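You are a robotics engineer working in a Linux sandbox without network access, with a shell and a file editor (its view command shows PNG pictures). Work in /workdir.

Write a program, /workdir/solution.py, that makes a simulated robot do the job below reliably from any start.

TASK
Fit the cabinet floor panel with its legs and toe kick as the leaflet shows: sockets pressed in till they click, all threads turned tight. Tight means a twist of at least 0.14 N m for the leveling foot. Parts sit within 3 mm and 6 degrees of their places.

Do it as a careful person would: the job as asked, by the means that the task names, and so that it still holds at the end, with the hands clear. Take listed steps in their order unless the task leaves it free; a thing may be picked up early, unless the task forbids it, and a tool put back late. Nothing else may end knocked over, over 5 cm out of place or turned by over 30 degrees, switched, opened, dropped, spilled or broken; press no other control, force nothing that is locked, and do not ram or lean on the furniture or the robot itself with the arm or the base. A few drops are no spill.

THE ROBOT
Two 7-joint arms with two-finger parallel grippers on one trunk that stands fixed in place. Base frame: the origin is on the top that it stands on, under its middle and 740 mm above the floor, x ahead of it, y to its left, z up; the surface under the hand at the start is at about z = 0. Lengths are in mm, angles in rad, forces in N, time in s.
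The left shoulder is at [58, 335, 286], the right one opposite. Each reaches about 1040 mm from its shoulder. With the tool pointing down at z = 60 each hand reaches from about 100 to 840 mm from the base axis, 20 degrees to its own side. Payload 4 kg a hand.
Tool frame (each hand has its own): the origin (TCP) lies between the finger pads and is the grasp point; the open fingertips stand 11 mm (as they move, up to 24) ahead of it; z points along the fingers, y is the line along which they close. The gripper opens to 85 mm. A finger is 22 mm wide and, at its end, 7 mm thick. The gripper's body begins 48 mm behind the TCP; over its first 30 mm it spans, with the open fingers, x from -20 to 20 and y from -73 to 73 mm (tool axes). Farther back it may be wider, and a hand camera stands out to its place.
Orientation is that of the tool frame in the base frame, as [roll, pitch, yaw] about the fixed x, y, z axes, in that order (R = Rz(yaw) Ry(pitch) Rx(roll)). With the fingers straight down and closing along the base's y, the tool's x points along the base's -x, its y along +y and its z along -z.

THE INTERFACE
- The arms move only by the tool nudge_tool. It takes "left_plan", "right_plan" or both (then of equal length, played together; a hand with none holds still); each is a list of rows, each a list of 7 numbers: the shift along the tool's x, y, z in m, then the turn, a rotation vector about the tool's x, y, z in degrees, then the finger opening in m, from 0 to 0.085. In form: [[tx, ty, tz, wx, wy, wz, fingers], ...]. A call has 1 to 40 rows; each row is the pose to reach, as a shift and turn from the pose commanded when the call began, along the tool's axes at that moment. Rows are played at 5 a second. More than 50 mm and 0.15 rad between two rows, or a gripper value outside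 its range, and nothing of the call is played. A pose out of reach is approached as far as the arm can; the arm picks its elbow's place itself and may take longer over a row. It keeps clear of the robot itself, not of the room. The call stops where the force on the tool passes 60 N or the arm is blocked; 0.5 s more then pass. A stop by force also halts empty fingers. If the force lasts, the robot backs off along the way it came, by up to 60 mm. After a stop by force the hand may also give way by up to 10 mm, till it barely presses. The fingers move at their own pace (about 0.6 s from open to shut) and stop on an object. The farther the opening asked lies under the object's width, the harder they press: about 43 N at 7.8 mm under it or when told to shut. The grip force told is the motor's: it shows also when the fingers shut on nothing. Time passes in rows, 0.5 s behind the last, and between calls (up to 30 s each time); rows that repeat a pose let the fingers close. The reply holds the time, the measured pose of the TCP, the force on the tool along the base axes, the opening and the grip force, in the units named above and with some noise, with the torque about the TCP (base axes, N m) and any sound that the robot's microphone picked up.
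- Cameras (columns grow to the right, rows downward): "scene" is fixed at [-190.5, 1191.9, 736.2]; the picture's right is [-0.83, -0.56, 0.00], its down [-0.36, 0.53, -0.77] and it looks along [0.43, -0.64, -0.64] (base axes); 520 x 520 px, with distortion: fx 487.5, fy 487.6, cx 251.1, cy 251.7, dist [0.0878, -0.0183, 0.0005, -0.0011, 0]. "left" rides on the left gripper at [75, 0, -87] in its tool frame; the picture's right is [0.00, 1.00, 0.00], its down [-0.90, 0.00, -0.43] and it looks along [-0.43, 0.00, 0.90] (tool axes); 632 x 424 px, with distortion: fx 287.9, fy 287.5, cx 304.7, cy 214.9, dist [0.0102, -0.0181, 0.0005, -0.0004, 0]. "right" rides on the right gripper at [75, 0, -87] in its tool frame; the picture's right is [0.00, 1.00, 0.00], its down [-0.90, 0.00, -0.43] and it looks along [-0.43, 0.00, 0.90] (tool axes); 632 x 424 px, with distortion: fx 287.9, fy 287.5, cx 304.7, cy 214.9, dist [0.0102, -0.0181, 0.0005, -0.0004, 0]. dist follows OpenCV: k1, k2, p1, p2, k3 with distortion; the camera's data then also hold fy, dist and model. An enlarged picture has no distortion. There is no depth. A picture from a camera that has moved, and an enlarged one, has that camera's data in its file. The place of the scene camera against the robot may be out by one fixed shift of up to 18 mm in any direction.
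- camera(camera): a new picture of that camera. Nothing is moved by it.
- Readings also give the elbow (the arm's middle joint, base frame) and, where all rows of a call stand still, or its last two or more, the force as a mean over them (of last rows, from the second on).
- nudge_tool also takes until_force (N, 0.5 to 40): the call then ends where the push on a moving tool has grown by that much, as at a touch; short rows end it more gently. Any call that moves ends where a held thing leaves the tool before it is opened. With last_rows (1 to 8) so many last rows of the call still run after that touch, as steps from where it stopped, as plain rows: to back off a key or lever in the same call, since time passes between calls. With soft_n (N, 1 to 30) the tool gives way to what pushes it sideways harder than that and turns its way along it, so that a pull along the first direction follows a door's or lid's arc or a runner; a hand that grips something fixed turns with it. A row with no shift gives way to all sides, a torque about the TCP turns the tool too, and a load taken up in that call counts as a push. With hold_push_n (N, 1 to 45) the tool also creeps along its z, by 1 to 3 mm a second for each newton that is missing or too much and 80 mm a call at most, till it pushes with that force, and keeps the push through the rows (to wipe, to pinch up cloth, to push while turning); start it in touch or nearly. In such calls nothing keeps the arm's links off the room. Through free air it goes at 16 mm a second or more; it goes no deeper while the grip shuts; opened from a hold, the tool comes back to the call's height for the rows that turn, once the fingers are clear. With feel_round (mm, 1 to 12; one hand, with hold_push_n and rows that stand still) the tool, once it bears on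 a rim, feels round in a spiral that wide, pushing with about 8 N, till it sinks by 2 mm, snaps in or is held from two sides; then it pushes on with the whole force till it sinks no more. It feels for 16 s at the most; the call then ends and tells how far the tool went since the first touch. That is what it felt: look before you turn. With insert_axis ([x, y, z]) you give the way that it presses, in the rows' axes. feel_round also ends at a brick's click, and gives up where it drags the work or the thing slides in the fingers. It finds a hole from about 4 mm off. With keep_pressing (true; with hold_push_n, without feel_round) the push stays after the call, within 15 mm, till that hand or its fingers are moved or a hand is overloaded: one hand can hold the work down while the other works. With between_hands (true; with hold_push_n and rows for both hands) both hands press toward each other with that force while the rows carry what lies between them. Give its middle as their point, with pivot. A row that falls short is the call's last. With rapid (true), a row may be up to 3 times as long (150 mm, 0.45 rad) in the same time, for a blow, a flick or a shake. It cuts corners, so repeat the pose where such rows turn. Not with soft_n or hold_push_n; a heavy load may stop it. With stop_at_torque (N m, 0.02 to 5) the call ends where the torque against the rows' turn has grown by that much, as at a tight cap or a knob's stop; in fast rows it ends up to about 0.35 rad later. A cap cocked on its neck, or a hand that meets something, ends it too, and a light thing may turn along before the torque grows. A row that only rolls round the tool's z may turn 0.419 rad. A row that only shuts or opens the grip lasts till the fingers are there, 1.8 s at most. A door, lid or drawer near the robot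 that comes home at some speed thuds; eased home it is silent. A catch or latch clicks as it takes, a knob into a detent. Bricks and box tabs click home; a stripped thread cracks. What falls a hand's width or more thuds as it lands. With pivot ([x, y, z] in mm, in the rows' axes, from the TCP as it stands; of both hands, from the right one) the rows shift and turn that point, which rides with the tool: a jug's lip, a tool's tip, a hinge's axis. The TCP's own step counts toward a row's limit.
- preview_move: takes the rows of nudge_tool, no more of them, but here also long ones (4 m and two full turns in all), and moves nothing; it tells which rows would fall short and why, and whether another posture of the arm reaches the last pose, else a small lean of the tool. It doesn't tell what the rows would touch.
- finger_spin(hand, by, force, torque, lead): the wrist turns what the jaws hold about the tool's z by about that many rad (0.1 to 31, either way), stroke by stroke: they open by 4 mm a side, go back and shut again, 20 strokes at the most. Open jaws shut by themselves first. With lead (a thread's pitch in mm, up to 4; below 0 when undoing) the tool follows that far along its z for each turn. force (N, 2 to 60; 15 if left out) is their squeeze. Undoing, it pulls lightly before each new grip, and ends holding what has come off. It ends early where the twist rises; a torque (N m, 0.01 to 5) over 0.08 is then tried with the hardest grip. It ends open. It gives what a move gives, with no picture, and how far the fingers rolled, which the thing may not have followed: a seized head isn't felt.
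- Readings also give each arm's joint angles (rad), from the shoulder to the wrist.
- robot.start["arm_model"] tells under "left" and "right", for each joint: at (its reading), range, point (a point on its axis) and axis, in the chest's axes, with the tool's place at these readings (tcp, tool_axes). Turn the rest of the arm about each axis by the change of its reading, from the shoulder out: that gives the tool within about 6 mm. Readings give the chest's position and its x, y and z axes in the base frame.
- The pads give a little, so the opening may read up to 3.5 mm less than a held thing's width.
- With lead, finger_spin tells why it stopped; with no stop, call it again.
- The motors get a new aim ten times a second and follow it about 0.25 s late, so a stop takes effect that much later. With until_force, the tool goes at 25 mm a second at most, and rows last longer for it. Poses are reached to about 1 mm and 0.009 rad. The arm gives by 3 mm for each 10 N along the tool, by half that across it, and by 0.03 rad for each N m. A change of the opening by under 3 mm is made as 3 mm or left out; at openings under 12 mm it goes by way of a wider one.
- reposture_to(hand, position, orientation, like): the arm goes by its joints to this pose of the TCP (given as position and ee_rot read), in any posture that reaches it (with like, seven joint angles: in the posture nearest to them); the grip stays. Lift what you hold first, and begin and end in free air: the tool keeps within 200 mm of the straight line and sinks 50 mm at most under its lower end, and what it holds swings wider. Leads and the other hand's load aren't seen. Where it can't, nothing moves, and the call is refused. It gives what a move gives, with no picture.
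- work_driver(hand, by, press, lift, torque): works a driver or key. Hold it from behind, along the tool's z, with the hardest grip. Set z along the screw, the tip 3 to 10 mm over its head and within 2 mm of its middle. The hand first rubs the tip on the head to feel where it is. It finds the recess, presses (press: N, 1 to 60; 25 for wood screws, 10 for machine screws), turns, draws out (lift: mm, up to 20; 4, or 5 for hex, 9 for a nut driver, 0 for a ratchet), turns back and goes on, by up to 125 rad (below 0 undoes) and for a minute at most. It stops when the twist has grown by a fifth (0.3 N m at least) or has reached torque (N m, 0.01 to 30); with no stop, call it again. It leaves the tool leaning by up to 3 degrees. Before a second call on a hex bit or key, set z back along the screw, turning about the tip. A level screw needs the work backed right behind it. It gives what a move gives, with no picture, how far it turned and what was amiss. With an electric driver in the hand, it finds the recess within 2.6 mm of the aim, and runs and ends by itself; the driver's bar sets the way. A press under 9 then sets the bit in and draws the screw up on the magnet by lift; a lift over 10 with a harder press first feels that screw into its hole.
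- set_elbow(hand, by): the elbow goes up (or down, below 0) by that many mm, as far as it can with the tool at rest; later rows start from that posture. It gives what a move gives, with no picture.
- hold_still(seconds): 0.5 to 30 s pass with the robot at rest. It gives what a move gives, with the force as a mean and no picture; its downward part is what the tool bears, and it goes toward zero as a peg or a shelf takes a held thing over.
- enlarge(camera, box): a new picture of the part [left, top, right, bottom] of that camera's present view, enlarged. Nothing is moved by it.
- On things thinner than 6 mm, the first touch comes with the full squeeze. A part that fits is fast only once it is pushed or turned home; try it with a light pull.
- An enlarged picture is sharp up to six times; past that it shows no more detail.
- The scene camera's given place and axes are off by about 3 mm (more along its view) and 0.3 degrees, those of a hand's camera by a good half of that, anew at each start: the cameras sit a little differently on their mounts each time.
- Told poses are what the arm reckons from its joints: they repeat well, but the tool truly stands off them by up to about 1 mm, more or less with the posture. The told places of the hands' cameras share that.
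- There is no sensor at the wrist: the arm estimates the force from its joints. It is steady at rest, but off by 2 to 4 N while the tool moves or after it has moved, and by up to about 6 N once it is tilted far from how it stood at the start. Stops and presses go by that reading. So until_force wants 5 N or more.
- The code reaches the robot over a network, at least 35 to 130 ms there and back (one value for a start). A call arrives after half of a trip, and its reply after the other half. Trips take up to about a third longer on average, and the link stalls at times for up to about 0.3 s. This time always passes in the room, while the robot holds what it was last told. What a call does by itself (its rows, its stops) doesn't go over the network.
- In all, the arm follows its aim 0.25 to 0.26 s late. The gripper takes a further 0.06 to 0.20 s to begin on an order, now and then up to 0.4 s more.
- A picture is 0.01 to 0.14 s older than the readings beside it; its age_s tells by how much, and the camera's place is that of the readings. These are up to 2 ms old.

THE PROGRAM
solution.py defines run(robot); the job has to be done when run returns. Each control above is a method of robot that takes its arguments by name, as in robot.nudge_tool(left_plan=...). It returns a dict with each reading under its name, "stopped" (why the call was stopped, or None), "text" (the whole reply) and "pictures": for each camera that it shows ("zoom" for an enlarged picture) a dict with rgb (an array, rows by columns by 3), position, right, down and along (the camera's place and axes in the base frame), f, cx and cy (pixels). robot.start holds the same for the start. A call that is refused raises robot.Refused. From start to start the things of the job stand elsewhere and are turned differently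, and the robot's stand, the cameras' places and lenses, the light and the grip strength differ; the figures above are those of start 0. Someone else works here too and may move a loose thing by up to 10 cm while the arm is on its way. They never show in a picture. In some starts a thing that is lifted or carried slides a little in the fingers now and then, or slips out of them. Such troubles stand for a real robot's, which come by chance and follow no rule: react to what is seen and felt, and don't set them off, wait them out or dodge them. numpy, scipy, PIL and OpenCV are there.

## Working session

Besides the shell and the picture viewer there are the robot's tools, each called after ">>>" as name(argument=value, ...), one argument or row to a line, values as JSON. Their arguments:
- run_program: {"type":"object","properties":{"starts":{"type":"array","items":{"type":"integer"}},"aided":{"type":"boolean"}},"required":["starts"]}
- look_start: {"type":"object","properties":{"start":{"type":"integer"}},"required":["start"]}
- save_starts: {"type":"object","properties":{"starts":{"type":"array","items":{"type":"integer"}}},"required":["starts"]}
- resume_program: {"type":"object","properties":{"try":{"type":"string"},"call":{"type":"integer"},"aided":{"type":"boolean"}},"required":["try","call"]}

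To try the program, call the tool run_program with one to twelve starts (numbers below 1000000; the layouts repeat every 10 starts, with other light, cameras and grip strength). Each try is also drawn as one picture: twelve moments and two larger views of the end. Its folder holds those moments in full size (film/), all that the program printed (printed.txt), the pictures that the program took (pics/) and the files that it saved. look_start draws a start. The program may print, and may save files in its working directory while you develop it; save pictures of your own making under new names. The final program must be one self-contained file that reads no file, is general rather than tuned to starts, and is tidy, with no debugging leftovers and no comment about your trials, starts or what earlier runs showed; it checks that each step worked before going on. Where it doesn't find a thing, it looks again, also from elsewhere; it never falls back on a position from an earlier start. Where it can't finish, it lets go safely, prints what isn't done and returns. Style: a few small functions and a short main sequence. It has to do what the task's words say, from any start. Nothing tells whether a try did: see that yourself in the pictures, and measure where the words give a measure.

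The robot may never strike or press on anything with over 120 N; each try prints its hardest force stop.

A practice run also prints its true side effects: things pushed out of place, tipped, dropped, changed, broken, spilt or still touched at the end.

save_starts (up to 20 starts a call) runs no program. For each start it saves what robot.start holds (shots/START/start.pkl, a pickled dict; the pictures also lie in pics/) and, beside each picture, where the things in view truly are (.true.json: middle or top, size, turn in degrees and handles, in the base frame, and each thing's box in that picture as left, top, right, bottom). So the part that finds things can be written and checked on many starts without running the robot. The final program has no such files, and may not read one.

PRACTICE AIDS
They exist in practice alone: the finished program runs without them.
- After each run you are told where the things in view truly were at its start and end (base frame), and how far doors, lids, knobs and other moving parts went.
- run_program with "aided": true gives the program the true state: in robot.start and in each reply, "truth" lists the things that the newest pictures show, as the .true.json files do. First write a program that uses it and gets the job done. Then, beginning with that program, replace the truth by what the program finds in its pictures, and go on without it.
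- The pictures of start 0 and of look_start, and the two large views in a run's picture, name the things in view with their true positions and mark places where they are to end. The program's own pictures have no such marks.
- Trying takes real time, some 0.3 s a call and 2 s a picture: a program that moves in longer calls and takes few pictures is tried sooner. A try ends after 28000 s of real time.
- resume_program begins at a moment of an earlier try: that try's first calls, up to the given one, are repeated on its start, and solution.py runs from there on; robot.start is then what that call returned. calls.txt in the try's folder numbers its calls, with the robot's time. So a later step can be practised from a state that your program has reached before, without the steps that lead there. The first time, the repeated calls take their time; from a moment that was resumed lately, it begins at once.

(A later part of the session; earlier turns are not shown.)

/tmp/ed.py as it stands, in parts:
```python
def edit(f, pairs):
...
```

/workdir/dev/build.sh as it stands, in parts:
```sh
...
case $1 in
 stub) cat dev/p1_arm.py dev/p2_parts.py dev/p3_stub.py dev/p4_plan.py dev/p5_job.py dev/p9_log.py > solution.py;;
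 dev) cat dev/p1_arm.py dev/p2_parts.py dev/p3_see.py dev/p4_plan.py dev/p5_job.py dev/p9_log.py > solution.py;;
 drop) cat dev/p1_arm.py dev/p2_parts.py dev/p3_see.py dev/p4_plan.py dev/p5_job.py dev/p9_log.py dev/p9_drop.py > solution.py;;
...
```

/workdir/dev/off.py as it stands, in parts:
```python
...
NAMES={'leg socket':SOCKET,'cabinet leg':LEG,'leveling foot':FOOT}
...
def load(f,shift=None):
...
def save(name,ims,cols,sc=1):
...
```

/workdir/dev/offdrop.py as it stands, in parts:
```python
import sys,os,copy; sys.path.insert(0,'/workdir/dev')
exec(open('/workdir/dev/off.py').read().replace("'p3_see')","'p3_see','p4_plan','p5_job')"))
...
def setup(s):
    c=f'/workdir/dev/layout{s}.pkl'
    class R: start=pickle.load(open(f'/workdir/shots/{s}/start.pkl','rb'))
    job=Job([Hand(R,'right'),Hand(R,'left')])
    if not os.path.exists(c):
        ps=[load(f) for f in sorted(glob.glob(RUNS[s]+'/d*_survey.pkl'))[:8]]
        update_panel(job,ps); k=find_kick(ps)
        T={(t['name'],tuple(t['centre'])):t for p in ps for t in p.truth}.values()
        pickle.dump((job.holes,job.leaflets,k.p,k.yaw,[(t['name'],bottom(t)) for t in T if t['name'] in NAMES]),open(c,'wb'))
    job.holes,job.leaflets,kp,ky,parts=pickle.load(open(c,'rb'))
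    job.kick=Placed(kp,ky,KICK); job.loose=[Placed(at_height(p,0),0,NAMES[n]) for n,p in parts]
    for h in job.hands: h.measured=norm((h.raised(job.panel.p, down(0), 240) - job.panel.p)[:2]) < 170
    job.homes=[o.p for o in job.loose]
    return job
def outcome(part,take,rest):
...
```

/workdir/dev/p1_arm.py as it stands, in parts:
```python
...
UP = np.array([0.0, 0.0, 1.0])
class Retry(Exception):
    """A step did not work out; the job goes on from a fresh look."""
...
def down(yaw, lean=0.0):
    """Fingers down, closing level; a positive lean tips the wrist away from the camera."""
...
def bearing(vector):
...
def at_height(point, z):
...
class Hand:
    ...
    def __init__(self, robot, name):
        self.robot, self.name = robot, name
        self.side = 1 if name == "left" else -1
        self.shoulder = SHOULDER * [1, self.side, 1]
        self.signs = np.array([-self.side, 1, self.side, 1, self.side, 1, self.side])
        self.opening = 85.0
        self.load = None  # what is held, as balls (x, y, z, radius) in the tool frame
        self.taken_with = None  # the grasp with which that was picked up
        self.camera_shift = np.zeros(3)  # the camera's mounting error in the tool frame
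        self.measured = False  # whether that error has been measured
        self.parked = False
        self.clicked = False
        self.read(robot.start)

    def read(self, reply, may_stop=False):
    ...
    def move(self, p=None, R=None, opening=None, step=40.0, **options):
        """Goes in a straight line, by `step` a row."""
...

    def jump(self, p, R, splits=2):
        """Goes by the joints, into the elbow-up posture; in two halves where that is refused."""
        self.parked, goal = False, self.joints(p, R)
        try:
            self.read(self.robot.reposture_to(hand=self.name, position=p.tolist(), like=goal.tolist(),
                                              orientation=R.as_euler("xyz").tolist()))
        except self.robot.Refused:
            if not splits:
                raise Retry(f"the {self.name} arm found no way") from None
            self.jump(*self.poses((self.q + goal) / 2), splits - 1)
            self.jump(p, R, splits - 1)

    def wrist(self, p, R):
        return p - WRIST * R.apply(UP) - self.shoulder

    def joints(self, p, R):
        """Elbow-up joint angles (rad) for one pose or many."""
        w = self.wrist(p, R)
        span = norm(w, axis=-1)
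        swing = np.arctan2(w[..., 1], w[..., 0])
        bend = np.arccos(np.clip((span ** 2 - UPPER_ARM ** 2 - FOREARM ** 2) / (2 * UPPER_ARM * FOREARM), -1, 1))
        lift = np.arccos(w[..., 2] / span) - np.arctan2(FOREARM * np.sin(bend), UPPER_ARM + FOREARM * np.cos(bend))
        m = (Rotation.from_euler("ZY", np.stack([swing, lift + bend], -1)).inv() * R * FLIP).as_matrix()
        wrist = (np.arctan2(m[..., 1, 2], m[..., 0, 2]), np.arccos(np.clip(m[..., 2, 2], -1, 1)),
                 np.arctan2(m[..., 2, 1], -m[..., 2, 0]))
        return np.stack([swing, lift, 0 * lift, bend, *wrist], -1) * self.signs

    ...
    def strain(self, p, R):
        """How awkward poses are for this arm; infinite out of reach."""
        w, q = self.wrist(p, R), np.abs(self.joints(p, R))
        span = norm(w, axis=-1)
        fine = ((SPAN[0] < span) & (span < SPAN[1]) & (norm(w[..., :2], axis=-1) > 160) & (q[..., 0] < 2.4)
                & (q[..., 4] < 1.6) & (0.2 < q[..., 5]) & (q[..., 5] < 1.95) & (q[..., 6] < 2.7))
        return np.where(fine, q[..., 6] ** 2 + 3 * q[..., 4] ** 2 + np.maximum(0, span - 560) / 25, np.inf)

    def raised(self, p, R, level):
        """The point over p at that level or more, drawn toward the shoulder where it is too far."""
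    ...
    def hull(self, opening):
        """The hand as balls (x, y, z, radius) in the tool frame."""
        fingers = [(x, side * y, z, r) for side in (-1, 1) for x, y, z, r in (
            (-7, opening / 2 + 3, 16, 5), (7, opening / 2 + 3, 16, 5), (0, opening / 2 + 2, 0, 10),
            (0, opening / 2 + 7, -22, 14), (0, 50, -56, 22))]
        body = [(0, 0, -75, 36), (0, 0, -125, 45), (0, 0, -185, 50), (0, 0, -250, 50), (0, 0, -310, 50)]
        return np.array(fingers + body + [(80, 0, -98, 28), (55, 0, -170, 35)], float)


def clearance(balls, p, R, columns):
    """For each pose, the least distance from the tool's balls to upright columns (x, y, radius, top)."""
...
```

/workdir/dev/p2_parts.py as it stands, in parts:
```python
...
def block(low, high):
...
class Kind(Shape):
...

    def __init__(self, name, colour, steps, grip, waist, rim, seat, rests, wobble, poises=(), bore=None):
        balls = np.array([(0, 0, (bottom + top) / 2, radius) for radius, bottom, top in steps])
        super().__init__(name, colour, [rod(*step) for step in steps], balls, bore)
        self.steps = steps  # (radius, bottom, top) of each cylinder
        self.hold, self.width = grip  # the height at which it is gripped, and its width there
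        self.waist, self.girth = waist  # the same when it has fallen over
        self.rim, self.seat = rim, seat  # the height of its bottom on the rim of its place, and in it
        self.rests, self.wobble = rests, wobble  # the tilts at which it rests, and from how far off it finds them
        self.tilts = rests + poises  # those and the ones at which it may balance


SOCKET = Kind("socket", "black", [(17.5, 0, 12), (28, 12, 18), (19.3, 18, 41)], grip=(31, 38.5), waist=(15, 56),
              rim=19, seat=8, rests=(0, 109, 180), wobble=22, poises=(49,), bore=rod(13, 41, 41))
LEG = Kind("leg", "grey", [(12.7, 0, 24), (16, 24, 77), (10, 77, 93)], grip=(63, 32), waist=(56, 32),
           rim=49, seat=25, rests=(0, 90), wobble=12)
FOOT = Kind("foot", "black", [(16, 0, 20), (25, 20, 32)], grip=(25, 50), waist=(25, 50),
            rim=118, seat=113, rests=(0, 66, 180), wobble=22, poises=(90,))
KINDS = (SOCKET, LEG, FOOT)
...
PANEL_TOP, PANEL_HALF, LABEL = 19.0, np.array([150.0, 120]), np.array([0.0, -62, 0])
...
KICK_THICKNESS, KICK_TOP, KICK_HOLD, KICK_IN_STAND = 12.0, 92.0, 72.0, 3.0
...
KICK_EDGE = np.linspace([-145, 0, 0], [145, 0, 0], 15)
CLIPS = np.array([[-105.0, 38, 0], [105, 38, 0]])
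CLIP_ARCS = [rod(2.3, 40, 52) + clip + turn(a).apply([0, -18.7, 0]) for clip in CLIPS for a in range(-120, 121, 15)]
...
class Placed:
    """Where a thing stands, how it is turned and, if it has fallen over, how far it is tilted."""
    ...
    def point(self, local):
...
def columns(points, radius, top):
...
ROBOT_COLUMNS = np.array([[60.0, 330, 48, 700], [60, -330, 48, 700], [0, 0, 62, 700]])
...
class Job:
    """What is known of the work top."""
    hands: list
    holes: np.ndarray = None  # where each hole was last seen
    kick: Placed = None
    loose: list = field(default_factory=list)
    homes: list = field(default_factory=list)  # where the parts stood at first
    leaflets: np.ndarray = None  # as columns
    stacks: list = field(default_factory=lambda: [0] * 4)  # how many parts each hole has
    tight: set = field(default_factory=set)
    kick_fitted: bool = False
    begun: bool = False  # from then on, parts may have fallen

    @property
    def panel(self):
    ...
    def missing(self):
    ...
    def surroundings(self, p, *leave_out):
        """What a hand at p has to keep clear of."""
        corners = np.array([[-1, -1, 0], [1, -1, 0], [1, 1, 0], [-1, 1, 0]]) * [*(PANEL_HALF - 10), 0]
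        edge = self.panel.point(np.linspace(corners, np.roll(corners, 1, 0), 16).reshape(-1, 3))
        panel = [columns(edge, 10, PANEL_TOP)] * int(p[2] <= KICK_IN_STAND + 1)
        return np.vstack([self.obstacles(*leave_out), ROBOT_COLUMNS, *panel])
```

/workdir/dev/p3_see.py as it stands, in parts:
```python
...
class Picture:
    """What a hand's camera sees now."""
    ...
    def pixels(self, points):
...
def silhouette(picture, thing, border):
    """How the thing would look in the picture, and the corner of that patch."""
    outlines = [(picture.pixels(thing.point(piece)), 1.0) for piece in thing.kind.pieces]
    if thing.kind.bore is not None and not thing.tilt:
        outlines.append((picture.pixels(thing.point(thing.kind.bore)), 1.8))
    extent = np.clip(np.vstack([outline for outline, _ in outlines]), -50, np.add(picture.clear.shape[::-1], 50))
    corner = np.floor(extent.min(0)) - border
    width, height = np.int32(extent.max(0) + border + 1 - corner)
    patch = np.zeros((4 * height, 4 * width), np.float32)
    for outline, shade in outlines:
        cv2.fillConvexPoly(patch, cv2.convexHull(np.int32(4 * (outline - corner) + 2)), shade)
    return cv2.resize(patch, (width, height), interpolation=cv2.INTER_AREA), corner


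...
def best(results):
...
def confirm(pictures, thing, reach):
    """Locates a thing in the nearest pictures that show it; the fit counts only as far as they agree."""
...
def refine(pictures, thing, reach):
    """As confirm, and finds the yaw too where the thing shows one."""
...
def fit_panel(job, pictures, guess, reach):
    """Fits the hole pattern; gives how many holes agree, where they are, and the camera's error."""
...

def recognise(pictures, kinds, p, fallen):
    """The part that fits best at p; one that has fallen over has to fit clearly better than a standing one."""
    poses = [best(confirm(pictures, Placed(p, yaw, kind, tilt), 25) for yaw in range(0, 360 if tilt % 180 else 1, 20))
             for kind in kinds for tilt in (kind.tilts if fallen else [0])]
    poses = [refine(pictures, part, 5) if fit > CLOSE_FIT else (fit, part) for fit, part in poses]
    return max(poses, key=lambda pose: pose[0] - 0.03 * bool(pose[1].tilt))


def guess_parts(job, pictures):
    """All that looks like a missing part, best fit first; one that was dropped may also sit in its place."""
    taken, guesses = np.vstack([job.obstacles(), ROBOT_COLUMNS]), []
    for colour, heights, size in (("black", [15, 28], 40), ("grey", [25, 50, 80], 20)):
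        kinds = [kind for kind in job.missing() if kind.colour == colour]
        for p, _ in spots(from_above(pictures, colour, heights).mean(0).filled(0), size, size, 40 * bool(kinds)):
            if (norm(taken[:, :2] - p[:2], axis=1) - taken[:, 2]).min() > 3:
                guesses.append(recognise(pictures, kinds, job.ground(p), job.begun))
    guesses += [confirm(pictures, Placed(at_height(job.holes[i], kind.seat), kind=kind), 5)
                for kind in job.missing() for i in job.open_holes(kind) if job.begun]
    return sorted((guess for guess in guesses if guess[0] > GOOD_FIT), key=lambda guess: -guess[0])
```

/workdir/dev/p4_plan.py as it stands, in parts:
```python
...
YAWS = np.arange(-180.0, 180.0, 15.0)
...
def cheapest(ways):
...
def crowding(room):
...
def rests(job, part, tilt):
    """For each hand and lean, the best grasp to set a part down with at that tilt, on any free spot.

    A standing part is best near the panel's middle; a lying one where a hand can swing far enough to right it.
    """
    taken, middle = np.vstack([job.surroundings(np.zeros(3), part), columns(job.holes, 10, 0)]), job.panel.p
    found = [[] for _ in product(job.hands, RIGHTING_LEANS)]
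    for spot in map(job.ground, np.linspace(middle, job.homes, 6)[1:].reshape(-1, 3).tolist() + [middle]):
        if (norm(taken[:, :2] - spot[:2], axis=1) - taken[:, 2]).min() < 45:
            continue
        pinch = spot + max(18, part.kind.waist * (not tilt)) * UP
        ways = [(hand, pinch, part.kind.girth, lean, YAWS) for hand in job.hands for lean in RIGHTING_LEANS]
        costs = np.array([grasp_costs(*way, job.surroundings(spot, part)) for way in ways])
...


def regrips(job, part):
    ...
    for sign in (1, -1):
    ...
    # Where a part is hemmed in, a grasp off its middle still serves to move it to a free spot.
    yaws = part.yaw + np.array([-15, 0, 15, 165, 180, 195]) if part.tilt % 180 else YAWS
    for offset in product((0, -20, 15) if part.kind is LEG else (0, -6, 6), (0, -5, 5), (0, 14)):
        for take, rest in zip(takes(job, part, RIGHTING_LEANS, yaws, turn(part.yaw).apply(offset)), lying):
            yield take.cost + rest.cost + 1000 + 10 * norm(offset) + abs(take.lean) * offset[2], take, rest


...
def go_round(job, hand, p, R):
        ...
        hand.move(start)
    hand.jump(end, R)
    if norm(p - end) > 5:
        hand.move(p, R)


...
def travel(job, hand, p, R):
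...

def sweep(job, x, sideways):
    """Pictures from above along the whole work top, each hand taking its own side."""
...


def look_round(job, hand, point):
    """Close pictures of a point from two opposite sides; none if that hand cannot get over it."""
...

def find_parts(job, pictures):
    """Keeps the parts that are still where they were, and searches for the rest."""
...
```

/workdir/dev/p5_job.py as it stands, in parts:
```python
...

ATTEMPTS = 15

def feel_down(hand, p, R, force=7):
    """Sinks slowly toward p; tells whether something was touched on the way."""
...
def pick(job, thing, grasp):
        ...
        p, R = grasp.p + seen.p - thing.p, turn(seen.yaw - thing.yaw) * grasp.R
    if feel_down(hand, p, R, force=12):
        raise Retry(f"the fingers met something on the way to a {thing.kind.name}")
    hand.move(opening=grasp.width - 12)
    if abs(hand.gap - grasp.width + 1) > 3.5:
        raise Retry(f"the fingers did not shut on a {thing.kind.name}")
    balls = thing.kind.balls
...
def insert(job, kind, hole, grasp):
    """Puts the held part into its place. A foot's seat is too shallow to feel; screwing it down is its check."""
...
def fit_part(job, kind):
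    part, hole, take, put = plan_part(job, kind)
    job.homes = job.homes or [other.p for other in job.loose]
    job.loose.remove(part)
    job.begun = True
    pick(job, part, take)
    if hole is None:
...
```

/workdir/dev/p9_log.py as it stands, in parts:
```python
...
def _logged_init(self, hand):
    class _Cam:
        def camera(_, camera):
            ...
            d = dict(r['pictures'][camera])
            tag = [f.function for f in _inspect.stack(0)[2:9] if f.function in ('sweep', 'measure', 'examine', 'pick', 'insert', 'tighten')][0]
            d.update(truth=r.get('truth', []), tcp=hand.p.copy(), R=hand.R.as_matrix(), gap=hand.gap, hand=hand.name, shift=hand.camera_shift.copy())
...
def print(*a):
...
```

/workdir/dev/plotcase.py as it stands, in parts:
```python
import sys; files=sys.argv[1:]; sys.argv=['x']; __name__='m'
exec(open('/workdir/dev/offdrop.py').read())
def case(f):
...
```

View /workdir/m.png

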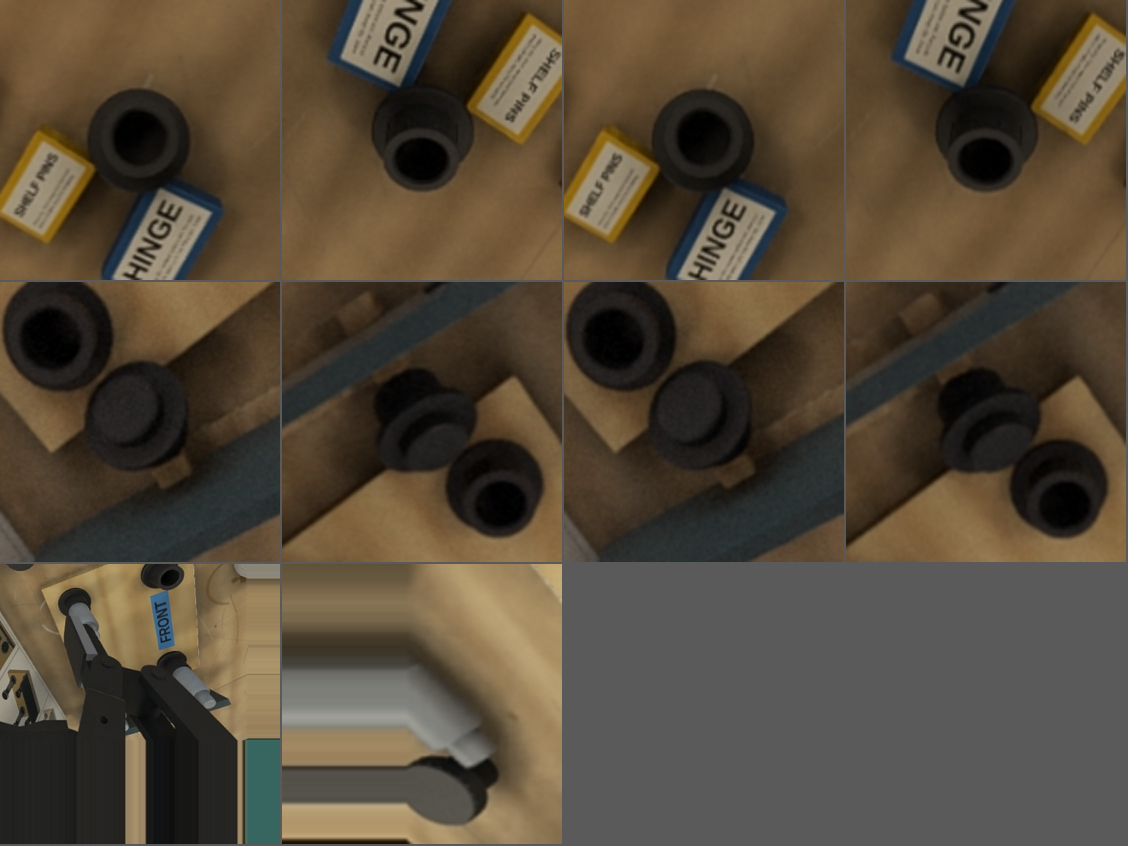

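View /workdir/m2.png

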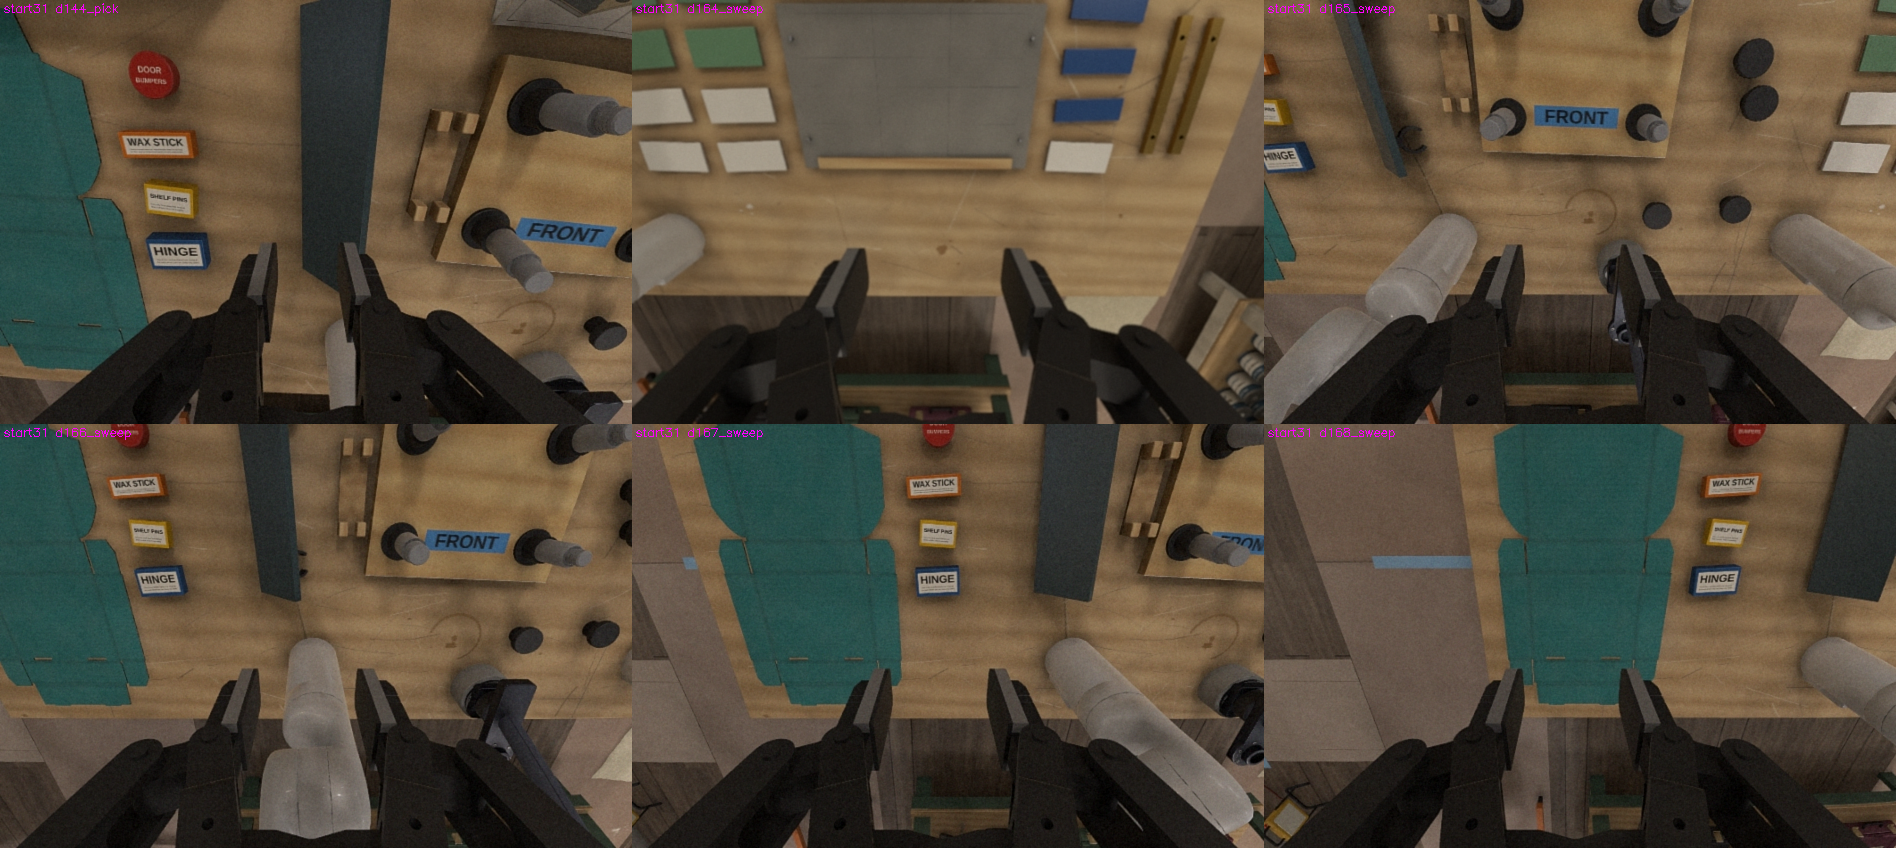

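```bash
cd /workdir; show(){ awk -v a=$2 -v b=$3 '$1>=a && $1<=b' runs/026_start$1/moves.txt | sed -E 's/<fit_part.* p\[/ p[/; s/ q\[[^]]*\]//; s/ +/ /g' | cut -c1-150; }; for s in 30 45 48; do echo == $s; for t in $(grep "slipped" runs/026_start$s/log.txt | sed -E 's/^\[([0-9]+)\].*/\1/'); do awk -F'[][]' -v t=$t '$2<=t' runs/026_start$s/log.txt | grep plan_ | tail -1 | cut -c1-200; show $s $((t-7)) $((t+1)) | tail -5; done; done; python - <<'E'
import pickle,glob
last=None
for f in sorted(glob.glob('/workdir/runs/026_start48/d*'))[:50]:
    k=[(t['centre'],t['tilt']) for t in pickle.load(open(f,'rb'))['truth'] if t['name']=='toe kick']
    if k and k!=last: print(f[-16:],k); last=k
for r in ['026_start31']+[f'022_start3{i}' for i in range(10)]:
    for f in sorted(glob.glob(f'/workdir/runs/{r}/d*'))[::-1]:
        k=[t for t in pickle.load(open(f,'rb')).get('truth',[]) if t['name']=='toe kick']
        if k:
            if k[0]['tilt']>3: print(r,k)
            break
E
grep -E "PRINT|plan_|truth" runs/026_start48/log.txt | head -9 | cut -c1-170;  grep -E "PRINT|plan_|truth|examine" runs/026_start32/log.txt | tail -6 | cut -c1-170; grep -E "PRINT|plan_|truth|examine" runs/026_start36/log.txt | tail -7 | cut -c1-170
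```

```text
== 30
[203] plan_part socket[229.2 904.7   0. ] left yaw -105 lean 0 cost 3.2 -> 0 [186.4 639.6  51. ] left yaw -120 lean 0 cost 3.1
 209.2 l move<pick p[229.1 904.5 203.4] F[ 1.5 -1.1 2.1] Tz -0.15 gap 54.4 0.0 []
 211.1 l move<pick p[228.6 904.2 92.7] F[0.3 0.4 1.4] Tz -0.17 gap 54.4 0.1 []
 213.8 l move<feel_down<pick p[227.8 903.6 42.6] F[ 2.3 -0.2 0.6] Tz -0.07 gap 54.4 0.0 []
 214.9 l move<pick p[227.4 904.2 43.2] F[ 1.5 -0.5 -0.1] Tz -0.13 gap 38.2 40.0 []
 216.2 l move<pick p[227.7 903.6 113. ] F[3. 1. 1.] Tz -0.18 gap 26.3 0.0 ['stopped in row 3 (left hand): the held thing left the tool; the commanded 
[3157] plan_part foot[ 53.6 607.    0. ] left yaw -30 lean 0 cost 1.0 -> 3 [327.9 432.5 150. ] left yaw -165 lean 0 cost 0.0
 3166.2 l move<feel_down<pick p[ 52.4 605.5 37. ] F[-0.7 2. -0.7] Tz -0.01 gap 65.9 0.1 []
 3167.4 l move<pick p[ 52.3 605.5 37.8] F[-0.6 1.9 -0.3] Tz 0.08 gap 50.0 40.1 []
 3168.8 l move<pick p[ 51.8 605.6 108.1] F[-0.1 0.5 0.8] Tz -0.11 gap 50.0 39.7 []
 3170.1 l move<go_round<travel<insert p[ 51.4 605.9 199.6] F[-0.6 -0.8 0. ] Tz -0.19 gap 50.0 40.1 []
 3172.2 l jump<go_round<travel<insert p[ 86.4 597.5 200.5] F[ 0.3 -0.1 1.1] Tz -0.01 gap 38.2 0.1 ['heard: thud', 'stopped (left hand): the held thing
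== 45
[762] plan_part leg[ 261.6 -307.9    0. ] right yaw -180 lean -8 cost 3.2 -> 0 [272.7  44.1  99.9] right yaw -120 lean -8 cost 3.2
 771.2 r move<pick p[ 265. -307.1 74.8] F[0.8 1. 1.6] Tz 0.05 gap 31.6 37.9 []
 772.4 r move<pick p[ 264.4 -307.1 145.1] F[0. 0.2 0. ] Tz -0.17 gap 31.6 38.1 []
 773.2 r move<go_round<travel<insert p[ 264.1 -307. 170.5] F[ 1. 0.1 -0.1] Tz -0.17 gap 31.6 37.9 []
 775.0 r jump<go_round<travel<insert<insert p[ 317.9 -224.5 188.3] F[ 0.2 -0.2 1.4] Tz -0.05 gap 20.5 0.0 ['heard: thud', 'stopped (right hand): the h
 775.9 r move<let_go<free_hands<run p[ 317.1 -226.2 188.6] F[0.7 0.3 0.6] Tz -0.04 gap 36.3 0.1 []
[1417] plan_part foot[113.6 115.1   0. ] yaw 0.0 tilt 180 left yaw -150 lean -40 cost 26.0 -> None [  59.7 -158.2   22.1] left yaw -180 lean 70 cost 87.6
 1447.2 l move<feel_down<pick p[119.3 117.7 28. ] F[ 1.5 -0.3 0.1] Tz -0.26 gap 66.0 0.1 []
 1448.6 l move<pick p[119.8 117.5 27.9] F[ 1. -1.5 -0.3] Tz -0.34 gap 49.6 38.7 []
 1449.8 l move<pick p[120.3 116.7 97.6] F[ 1. -1.7 -0.7] Tz -0.38 gap 49.6 38.9 []
 1451.3 l move<go_round<travel<set_down p[120.7 117.9 240.2] F[ 1.9 -1.8 0.3] Tz -0.43 gap 49.6 38.2 []
 1454.1 l jump<jump<go_round<travel<set_down p[154.5 144.1 203.8] F[-0.5 -0.7 -0.9] Tz -0.23 gap 38.1 0.0 ['heard: thud', 'stopped (left hand): the he
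== 48
[160] plan_part socket[228.9 698.4   0. ] left yaw -120 lean -8 cost 3.8 -> 0 [249.8 485.1  51.8] left yaw -195 lean -8 cost 3.9
 169.7 l move<pick p[230.5 699.4 44. ] F[-1.5 2.6 1.1] Tz 0.28 gap 38.7 44.0 []
 170.8 l move<pick p[230.9 699.8 114.4] F[-1.5 2.1 -1.3] Tz -0.01 gap 38.7 0.4 []
 171.8 l move<go_round<travel<insert p[231.2 699.3 170.6] F[-1.6 2. -2.3] Tz 0.1 gap 38.7 43.3 []
 173.6 l jump<go_round<travel<insert p[249. 636.2 182. ] F[-0.2 1.4 -0.5] Tz -0.03 gap 26.7 0.1 ['heard: thud', 'stopped (left hand): the held thing l
 174.6 l move<let_go<free_hands<run p[248.2 638.1 181.7] F[-0.2 1.2 -1.3] Tz -0.06 gap 42.9 0.0 []
8/d001_sweep.pkl [([335.0, 584.0, 46.0], 0)]
8/d021_sweep.pkl [([334.0, 575.0, 27.0], 35)]
026_start31 [{'name': 'toe kick', 'centre': [349.0, 379.0, 22.0], 'size': [300.0, 60.0, 92.0], 'yaw': 4.0, 'tilt': 138, 'foot_top_z': [-33.0, 76.0]}]
[101] plan_part socket[407.7 781.6  -0. ] left yaw -135 lean 0 cost 2.1 -> 3 [378.7 268.2  51. ] left yaw -195 lean 0 cost 0.0
[130] plan_part socket[543.4 741.1  -0. ] left yaw -135 lean 0 cost 4.6 -> 2 [390.  477.9  51. ] left yaw -150 lean 0 cost 0.0
[160] plan_part socket[228.9 698.4   0. ] left yaw -120 lean -8 cost 3.8 -> 0 [249.8 485.1  51.8] left yaw -195 lean -8 cost 3.9
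[174] PRINT Looking again: a part slipped out of the fingers.
[234] plan_part socket[135.6 683.2  -0. ] left yaw -165 lean -8 cost 18.2 -> 0 [249.4 484.3  51.8] left yaw -225 lean -8 cost 4.6
[264] plan_part socket[183.9 691.1  -0. ] left yaw -90 lean -16 cost 6.5 -> 1 [239.8 274.2  52.3] left yaw -210 lean -16 cost 6.4
[294] plan_part leg[404.3  16.8   0. ] left yaw -225 lean 0 cost 0.0 -> 2 [390.2 477.7 100. ] left yaw -150 lean 0 cost 0.0
[318] plan_part leg[255.3 161.9   0. ] left yaw -225 lean 0 cost 0.0 -> 3 [378.9 267.8 100. ] left yaw -195 lean 0 cost 0.0
[340] plan_part leg[596.7  47.1   0. ] left yaw -210 lean 0 cost 4.0 -> 0 [248.1 485.2 100. ] left yaw -135 lean 0 cost 0.0
[1131] plan_part foot[ 415.6 -377.4    0. ] right yaw -195 lean 0 cost 0.0 -> 1 [ 249.7 -110.8  150. ] right yaw -180 lean 0 cost 3.3
[1174] plan_strokes right yaw -51 lean 0 cost 2.0 160
[1182] PRINT Looking again: a foot did not run down its thread.
[1246] examine d128 0.66 foot[253.5 -14.6  19. ] yaw 272.5 tilt 66
[1246] PRINT Giving up: a foot is out of reach.
[1268] PRINT Not done: 3 x foot to fit, 3 x foot to tighten.
[1481] PRINT Looking again: a foot did not run down its thread.
[1542] examine d168 0.74 foot[494.  598.7  -0. ] yaw 129.0 tilt 66
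[1542] plan_part foot[494.  598.7  -0. ] yaw 129.0 tilt 66 left yaw -36 lean 0 cost 53.6 -> None [ 106.  -162.5   30. ] left yaw 15 lean 0 cost 33.8
[1563] PRINT Looking again: the fingers did not shut on a foot.
[1627] examine d180 0.74 foot[498.5 602.4  -0. ] yaw 122.5 tilt 66
[1627] PRINT Giving up: a foot is out of reach.
[1646] PRINT Not done: 3 x foot to fit, 3 x foot to tighten.
```

```bash
cd /workdir; cp -r dev dev_old3; cat > /tmp/e3.py <<'E'
import sys; sys.path.insert(0,'/workdir/dev')
from ed import edit
edit('p1_arm.py',[
("(-7, opening / 2 + 3, 16, 5), (7, opening / 2 + 3, 16, 5)","(-7, opening / 2 + 3, 13, 5), (7, opening / 2 + 3, 13, 5)"),
("        self.parked = False\n        self.clicked = False\n","        self.refused = []  # the footprints of poses to which the arm found no way\n        self.parked = False\n        self.clicked = False\n"),
('''            if not splits:
                raise Retry(f"the {self.name} arm found no way") from None
''','''            if not splits:
                raise Retry(f"the {self.name} arm found no way") from None
            self.refused += [self.footprint(p, R)] * (splits == 2)
'''),
('''    def joints(self, p, R):''','''    def footprint(self, p, R):
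        """Where the TCP and the wrist are, seen from above."""
        return np.concatenate([p[..., :2], self.wrist(p, R)[..., :2]], -1)

    def joints(self, p, R):'''),
('''        return np.where(fine, q[..., 6] ** 2 + 3 * q[..., 4] ** 2 + np.maximum(0, span - 560) / 25, np.inf)
''','''        refusals = sum(norm(self.footprint(p, R) - other, axis=-1) < 90 for other in self.refused)
        cost = q[..., 6] ** 2 + 3 * q[..., 4] ** 2 + np.maximum(0, span - 560) / 25 + 400 * refusals
        return np.where(fine, cost, np.inf)
'''),
])
edit('p1_arm.py',[(('    def jump(self','    def wrist('),'''    def jump(self, p, R, splits=2):
        """Goes by the joints, into the elbow-up posture; in two halves where that is refused. Tells if it got there."""
        self.parked, goal = False, self.joints(p, R)
        try:
            self.read(self.robot.reposture_to(hand=self.name, position=p.tolist(), like=goal.tolist(),
                                              orientation=R.as_euler("xyz").tolist()))
            return True
        except self.robot.Refused:
            return splits and self.jump(*self.poses((self.q + goal) / 2), splits - 1) and self.jump(p, R, splits - 1)

''')])
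edit('p2_parts.py',[
("rests, wobble, poises=(), bore=None)","rests, wobble, bore=None)"),
("        self.tilts = rests + poises  # those and the ones at which it may balance\n",""),
("wobble=22, poises=(49,), bore","wobble=22, bore"),
("wobble=22, poises=(90,))","wobble=22)"),
("[(12.7, 0, 24), (16, 24, 77), (10, 77, 93)]","[(12.7, 0, 24), (15.7, 24, 73), (9.7, 73, 93)]"),
("CLIPS = np.array","STAND_POSTS = block((-75, -15, 0), (75, 15, 0))\nCLIPS = np.array"),
("    kick: Placed = None\n","    kick: Placed = None\n    stand: Placed = None  # where the kick stood at first\n"),
('''        panel = [columns(edge, 10, PANEL_TOP)] * int(p[2] <= KICK_IN_STAND + 1)
        return np.vstack([self.obstacles(*leave_out), ROBOT_COLUMNS, *panel])
''','''        panel = [columns(edge, 10, PANEL_TOP)] * int(p[2] <= KICK_IN_STAND + 1)
        stand = [columns(self.stand.point(STAND_POSTS), 11, 28)] if self.stand else []
        return np.vstack([self.obstacles(*leave_out), ROBOT_COLUMNS, *panel, *stand])
'''),
])
edit('p3_see.py',[
("thing.kind.bore is not None and not thing.tilt:","thing.kind.bore is not None and thing.tilt < 50:"),
(('def recognise(','def guess_parts'),'''def recognise(pictures, kinds, p, fallen, propped=()):
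    """The part that fits best at p. A fallen one has to fit clearly better, and one propped at an odd tilt more so."""
    def rank(pose):
        fit, part = pose
        return 0.03 * bool(part.tilt) + 0.04 * (part.tilt not in part.kind.rests) - fit

    poses = [confirm(pictures, Placed(p, yaw, kind, tilt), 25) for kind in kinds
             for tilt in ({*kind.rests, *propped} if fallen else [0]) for yaw in range(0, 360 if tilt % 180 else 1, 20)]
    return min((refine(pictures, part, 5) for _, part in sorted(poses, key=rank)[:3 + len(propped)]), key=rank)


'''),
])
edit('p4_plan.py',[
("taken, middle = np.vstack","taken, middle = np.vstack"),
('''    yaws = part.yaw + np.array([-15, 0, 15, 165, 180, 195]) if part.tilt % 180 else YAWS
    for offset in product((0, -20, 15) if part.kind is LEG else (0, -6, 6), (0, -5, 5), (0, 14)):
''','''    long = part.kind is LEG
    yaws = part.yaw + np.add.outer(range(0, 360, 180 if long else 90), [0, -15, 15]).ravel()
    for offset in product((0, -20, 12) if long else (0, -6, 6), (0, -5, 5), (0, 11)):
'''),
("    hand.jump(end, R)\n","""    if not hand.jump(end, R):
        hand.refused.append(hand.footprint(end, R))
        raise Retry(f"the {hand.name} arm found no way")
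"""),
(('def look_round(','def find_parts'),'''def look_round(job, hands, point):
    """Close pictures of a point from two opposite sides; none if no hand can get over it."""
    obstacles, ways = job.obstacles(), [(1e3, None, None, [])]
    level = obstacles[norm(obstacles[:, :2] - point[:2], axis=1) < 150, 3].max(initial=180) + 60
    for hand, aside in product(hands, product((0, -60, 60), (0, -60, 60), [0])):
        p = hand.raised(point + aside, down(0), level)
        ps, Rs = np.array([p, p]), down(bearing(p - hand.shoulder) + np.array([90, -90]))
        room, off = clearance(hand.hull(85), ps, Rs, ROBOT_COLUMNS).min(), norm((p - point)[:2])
        ways += [(hand.strain(ps, Rs).max() + crowding(room - 10) + off / 3, hand, p, Rs)] * int(off < 170)
    _, hand, p, Rs = cheapest(ways)
    return [look_from(job, hand, p, R) for R in Rs]


def measure(job, hand):
    """Looks at the panel from two opposite sides, which gives its place and the camera's error."""
    pictures = look_round(job, [hand], job.panel.p)
    if pictures:
        count, holes, error = fit_panel(job, pictures, job.panel, 12)
        if count < 3:
            raise Retry("the panel is not where it was seen")
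        job.holes, hand.camera_shift, hand.measured = holes, hand.camera_shift + error, True


def examine(job, guess):
    """Tells from near what a doubtful thing is and how it lies."""
    kinds = [kind for kind in job.missing() if kind.colour == guess.kind.colour]
    propped = (70, 110) if guess.kind is LEG else (20, 45, 90, 135, 160)
    return recognise(look_round(job, job.hands, guess.p), kinds, guess.p, job.begun, propped)


'''),
(('def sweep(','def look_round'),'''def look_from(job, hand, p, R):
    travel(job, hand, p, R)
    return Picture(hand)


def sweep(job, x, sideways):
    """Pictures from above along the whole work top, each hand taking its own side."""
    pictures = []
    for hand, y in product(job.hands, (105, 345, 585, 825)):
        R = down(-90 * hand.side if sideways else 180)
        pictures.append(look_from(job, hand, hand.raised(np.array([x, y * hand.side, 0.0]), R, 400), R))
    return pictures


'''),
])
edit('p5_job.py',[
("ATTEMPTS = 15","ATTEMPTS = 20"),
('''    if feel_down(hand, p, R, force=12):
        raise Retry(f"the fingers met something on the way to a {thing.kind.name}")
    hand.move(opening=grasp.width - 12)
    if abs(hand.gap - grasp.width + 1) > 3.5:
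''','''    # A fallen thing may be held less deep, or across a narrower place, than was planned.
    if feel_down(hand, p, R, force=12) and norm(hand.p - p) > 14 * bool(thing.tilt):
        raise Retry(f"the fingers met something on the way to a {thing.kind.name}")
    narrowest = 15 if thing.tilt else grasp.width - 4.5
    hand.move(opening=narrowest - 8)
    if not narrowest < hand.gap < grasp.width + 2.5:
'''),
("    job.homes = job.homes or [other.p for other in job.loose]\n    job.loose.remove(part)\n    job.begun = True\n",
 "    if not job.begun:\n        job.begun, job.homes, job.stand = True, [other.p for other in job.loose], job.kick\n    job.loose.remove(part)\n"),
])
edit('p9_log.py',[("_inspect.stack(0)[2:9]","_inspect.stack(0)[2:11]")])
s=open('/workdir/dev/offdrop.py').read()
s=s.replace("    job.homes=[o.p for o in job.loose]\n","    job.homes=[o.p for o in job.loose]; job.stand=job.kick\n")
open('/workdir/dev/offdrop.py','w').write(s)
E
python /tmp/e3.py; cat > dev/offexam.py <<'E'
# re-run recognise on all logged examine pairs
exec(open('/workdir/dev/off.py').read())
for run in sys.argv[1:]:
  fs=sorted(glob.glob(f'/workdir/runs/{run}/d*_examine.pkl')); seen=set()
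  for f,g in zip(fs[::2],fs[1::2]):
    d=pickle.load(open(f,'rb'))
    ts=sorted([t for t in d['truth'] if t['name'] in NAMES],key=lambda t:norm(d['tcp'][:2]-t['centre'][:2]))
    t=ts[0] if ts and norm(d['tcp'][:2]-ts[0]['centre'][:2])<25 else None
    key=(tuple(t['centre']),t['tilt']) if t else tuple((d['tcp']//60))
    if key in seen: continue
    seen.add(key)
    ps=[load(f),load(g)]; t0=time.time()
    if t:
        kind=NAMES[t['name']]; z=19.*(t['centre'][2]>{SOCKET:36,LEG:30 if 5<t['tilt']<175 else 60,FOOT:30}[kind]); p=at_height(t['centre'],z)+[3,-3,0]
        fit,q=recognise(ps,[LEG] if kind is LEG else [SOCKET,FOOT],p,True,(70,110) if kind is LEG else (20,45,90,135,160))
        bad=q.kind is not kind or abs(q.tilt-t['tilt'])>12 or fit<0.6
        if bad or '-v' in run: print(f[-28:-12],t['name'],t['tilt'],'->',q.kind.name,q.tilt,f'{fit:.2f}',(q.p-p)[:2].round(),f'{time.time()-t0:.1f}s',flush=True)
        else: print('ok',kind.name,t['tilt'],f'{fit:.2f}',flush=True)
    else:
        p=at_height(d['tcp'],0)
        print(f[-28:-12],'junk',[f'{recognise(ps,k,p,True,pr)[0]:.2f}' for k,pr in (([LEG],(70,110)),([SOCKET,FOOT],(20,45,90,135,160)))],p[:2].round(),flush=True)
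E
export OMP_NUM_THREADS=1 OPENBLAS_NUM_THREADS=1; (python dev/offexam.py 026_start3{0,1,2,3} > /tmp/x1.txt 2>&1 &); python dev/offexam.py 026_start3{4,6,7,9} 026_start4{5,8} > /tmp/x2.txt 2>&1; sleep 45; cat /tmp/x1.txt /tmp/x2.txt | grep -v ^ok; cat /tmp/x1.txt /tmp/x2.txt | grep ^ok | sort | awk '{k=$2" "$3; a[k]=a[k]" "$4} END{for(k in a) print k":"a[k]}'
```

```text
026_start30/d104 cabinet leg 180 -> leg 0 0.82 [-3.  2.] 0.8s
026_start30/d385 leveling foot 15 -> foot 0 0.90 [-4.  5.] 1.9s
026_start30/d399 junk ['0.47', '0.39'] [ 672. -161.]
026_start30/d401 junk ['0.30', '0.48'] [647. 341.]
026_start30/d403 junk ['0.45', '0.34'] [ 687. -231.]
026_start30/d467 junk ['0.33', '0.37'] [487. 535.]
026_start31/d058 junk ['0.45', '0.37'] [ 688. -235.]
026_start31/d121 junk ['0.40', '0.42'] [509. 118.]
026_start31/d123 cabinet leg 180 -> leg 0 0.78 [-3.  3.] 0.8s
026_start32/d098 junk ['0.61', '0.17'] [317.  -5.]
026_start34/d032 leg socket 140 -> socket 180 0.55 [-3.  2.] 2.0s
026_start36/d096 cabinet leg 180 -> leg 0 0.78 [-2.  3.] 0.8s
026_start36/d153 leveling foot 0 -> foot 160 0.79 [-2.  2.] 2.0s
026_start45/d149 cabinet leg 180 -> leg 0 0.76 [-3.  2.] 0.8s
socket 10: 0.61
socket 0: 0.79 0.83 0.86 0.86 0.88 0.89 0.89 0.89 0.90 0.90
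foot 0: 0.70 0.86 0.89 0.90 0.90 0.90 0.91 0.92 0.92 0.92 0.93
socket 14: 0.83
socket 17: 0.81
socket 109: 0.77 0.78 0.79 0.79 0.81 0.82 0.82 0.85 0.86
foot 66: 0.79
foot 180: 0.67 0.77 0.78 0.78 0.78 0.78 0.79 0.79 0.79 0.79 0.79 0.79 0.79 0.79 0.79 0.79 0.79 0.79 0.79 0.79 0.79 0.79 0.79 0.79 0.79 0.79
socket 18: 0.81
leg 0: 0.77 0.81 0.84 0.87 0.88
foot 67: 0.66 0.71 0.74 0.75 0.85 0.86 0.87 0.87 0.88 0.88 0.88 0.88
foot 172: 0.61
socket 84: 0.74
leg 90: 0.68 0.79 0.83 0.84 0.85 0.86 0.86 0.87 0.87 0.88 0.88 0.89 0.89 0.89 0.91 0.91
```

```bash
cd /workdir; cat > /tmp/v4.py <<'E'
exec(open('/workdir/dev/off.py').read())
ps=[load(glob.glob(f'/workdir/runs/026_start34/d{n:03d}_*')[0]) for n in (32,33)]
p=np.array([402,127,0.]); ims=[]
for tilt in (45,109,120,135,145,160,180):
    f,q=best(confirm(ps,Placed(p,y,SOCKET,tilt),25) for y in range(0,360,20)); f2,q=refine(ps,q,5); print(tilt,round(f,2),round(f2,2),q.yaw,q.p)
    if tilt in(135,180):
      for pic in ps:
        c=pic.pixels(p+30*UP)
        im=cv2.resize(cv2.getRectSubPix(pic.maps['black'].astype(np.float32),(110,110),tuple(map(float,c))),None,fx=2,fy=2)
        im=(np.dstack([im]*3)*120).astype(np.uint8)
        for piece in SOCKET.pieces: cv2.polylines(im,[cv2.convexHull(np.int32((pic.pixels(q.point(piece))-c+55)*2))],True,(255,0,0))
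        ims.append(im)
save('/workdir/m.png',ims,4)
E
python /tmp/v4.py
```

```text
45 0.5 0.5 217.5 [402.85 127.1    0.  ]
109 0.45 0.46 81 [400.21 123.93   0.  ]
120 0.52 0.53 110.5 [404.19 122.76  -0.  ]
135 0.59 0.59 102 [402.84 123.53   0.  ]
145 0.61 0.61 100 [401.9  124.56  -0.  ]
160 0.57 0.57 110.5 [401.82 125.91   0.  ]
180 0.56 0.55 100 [402.08 125.96   0.  ]
```

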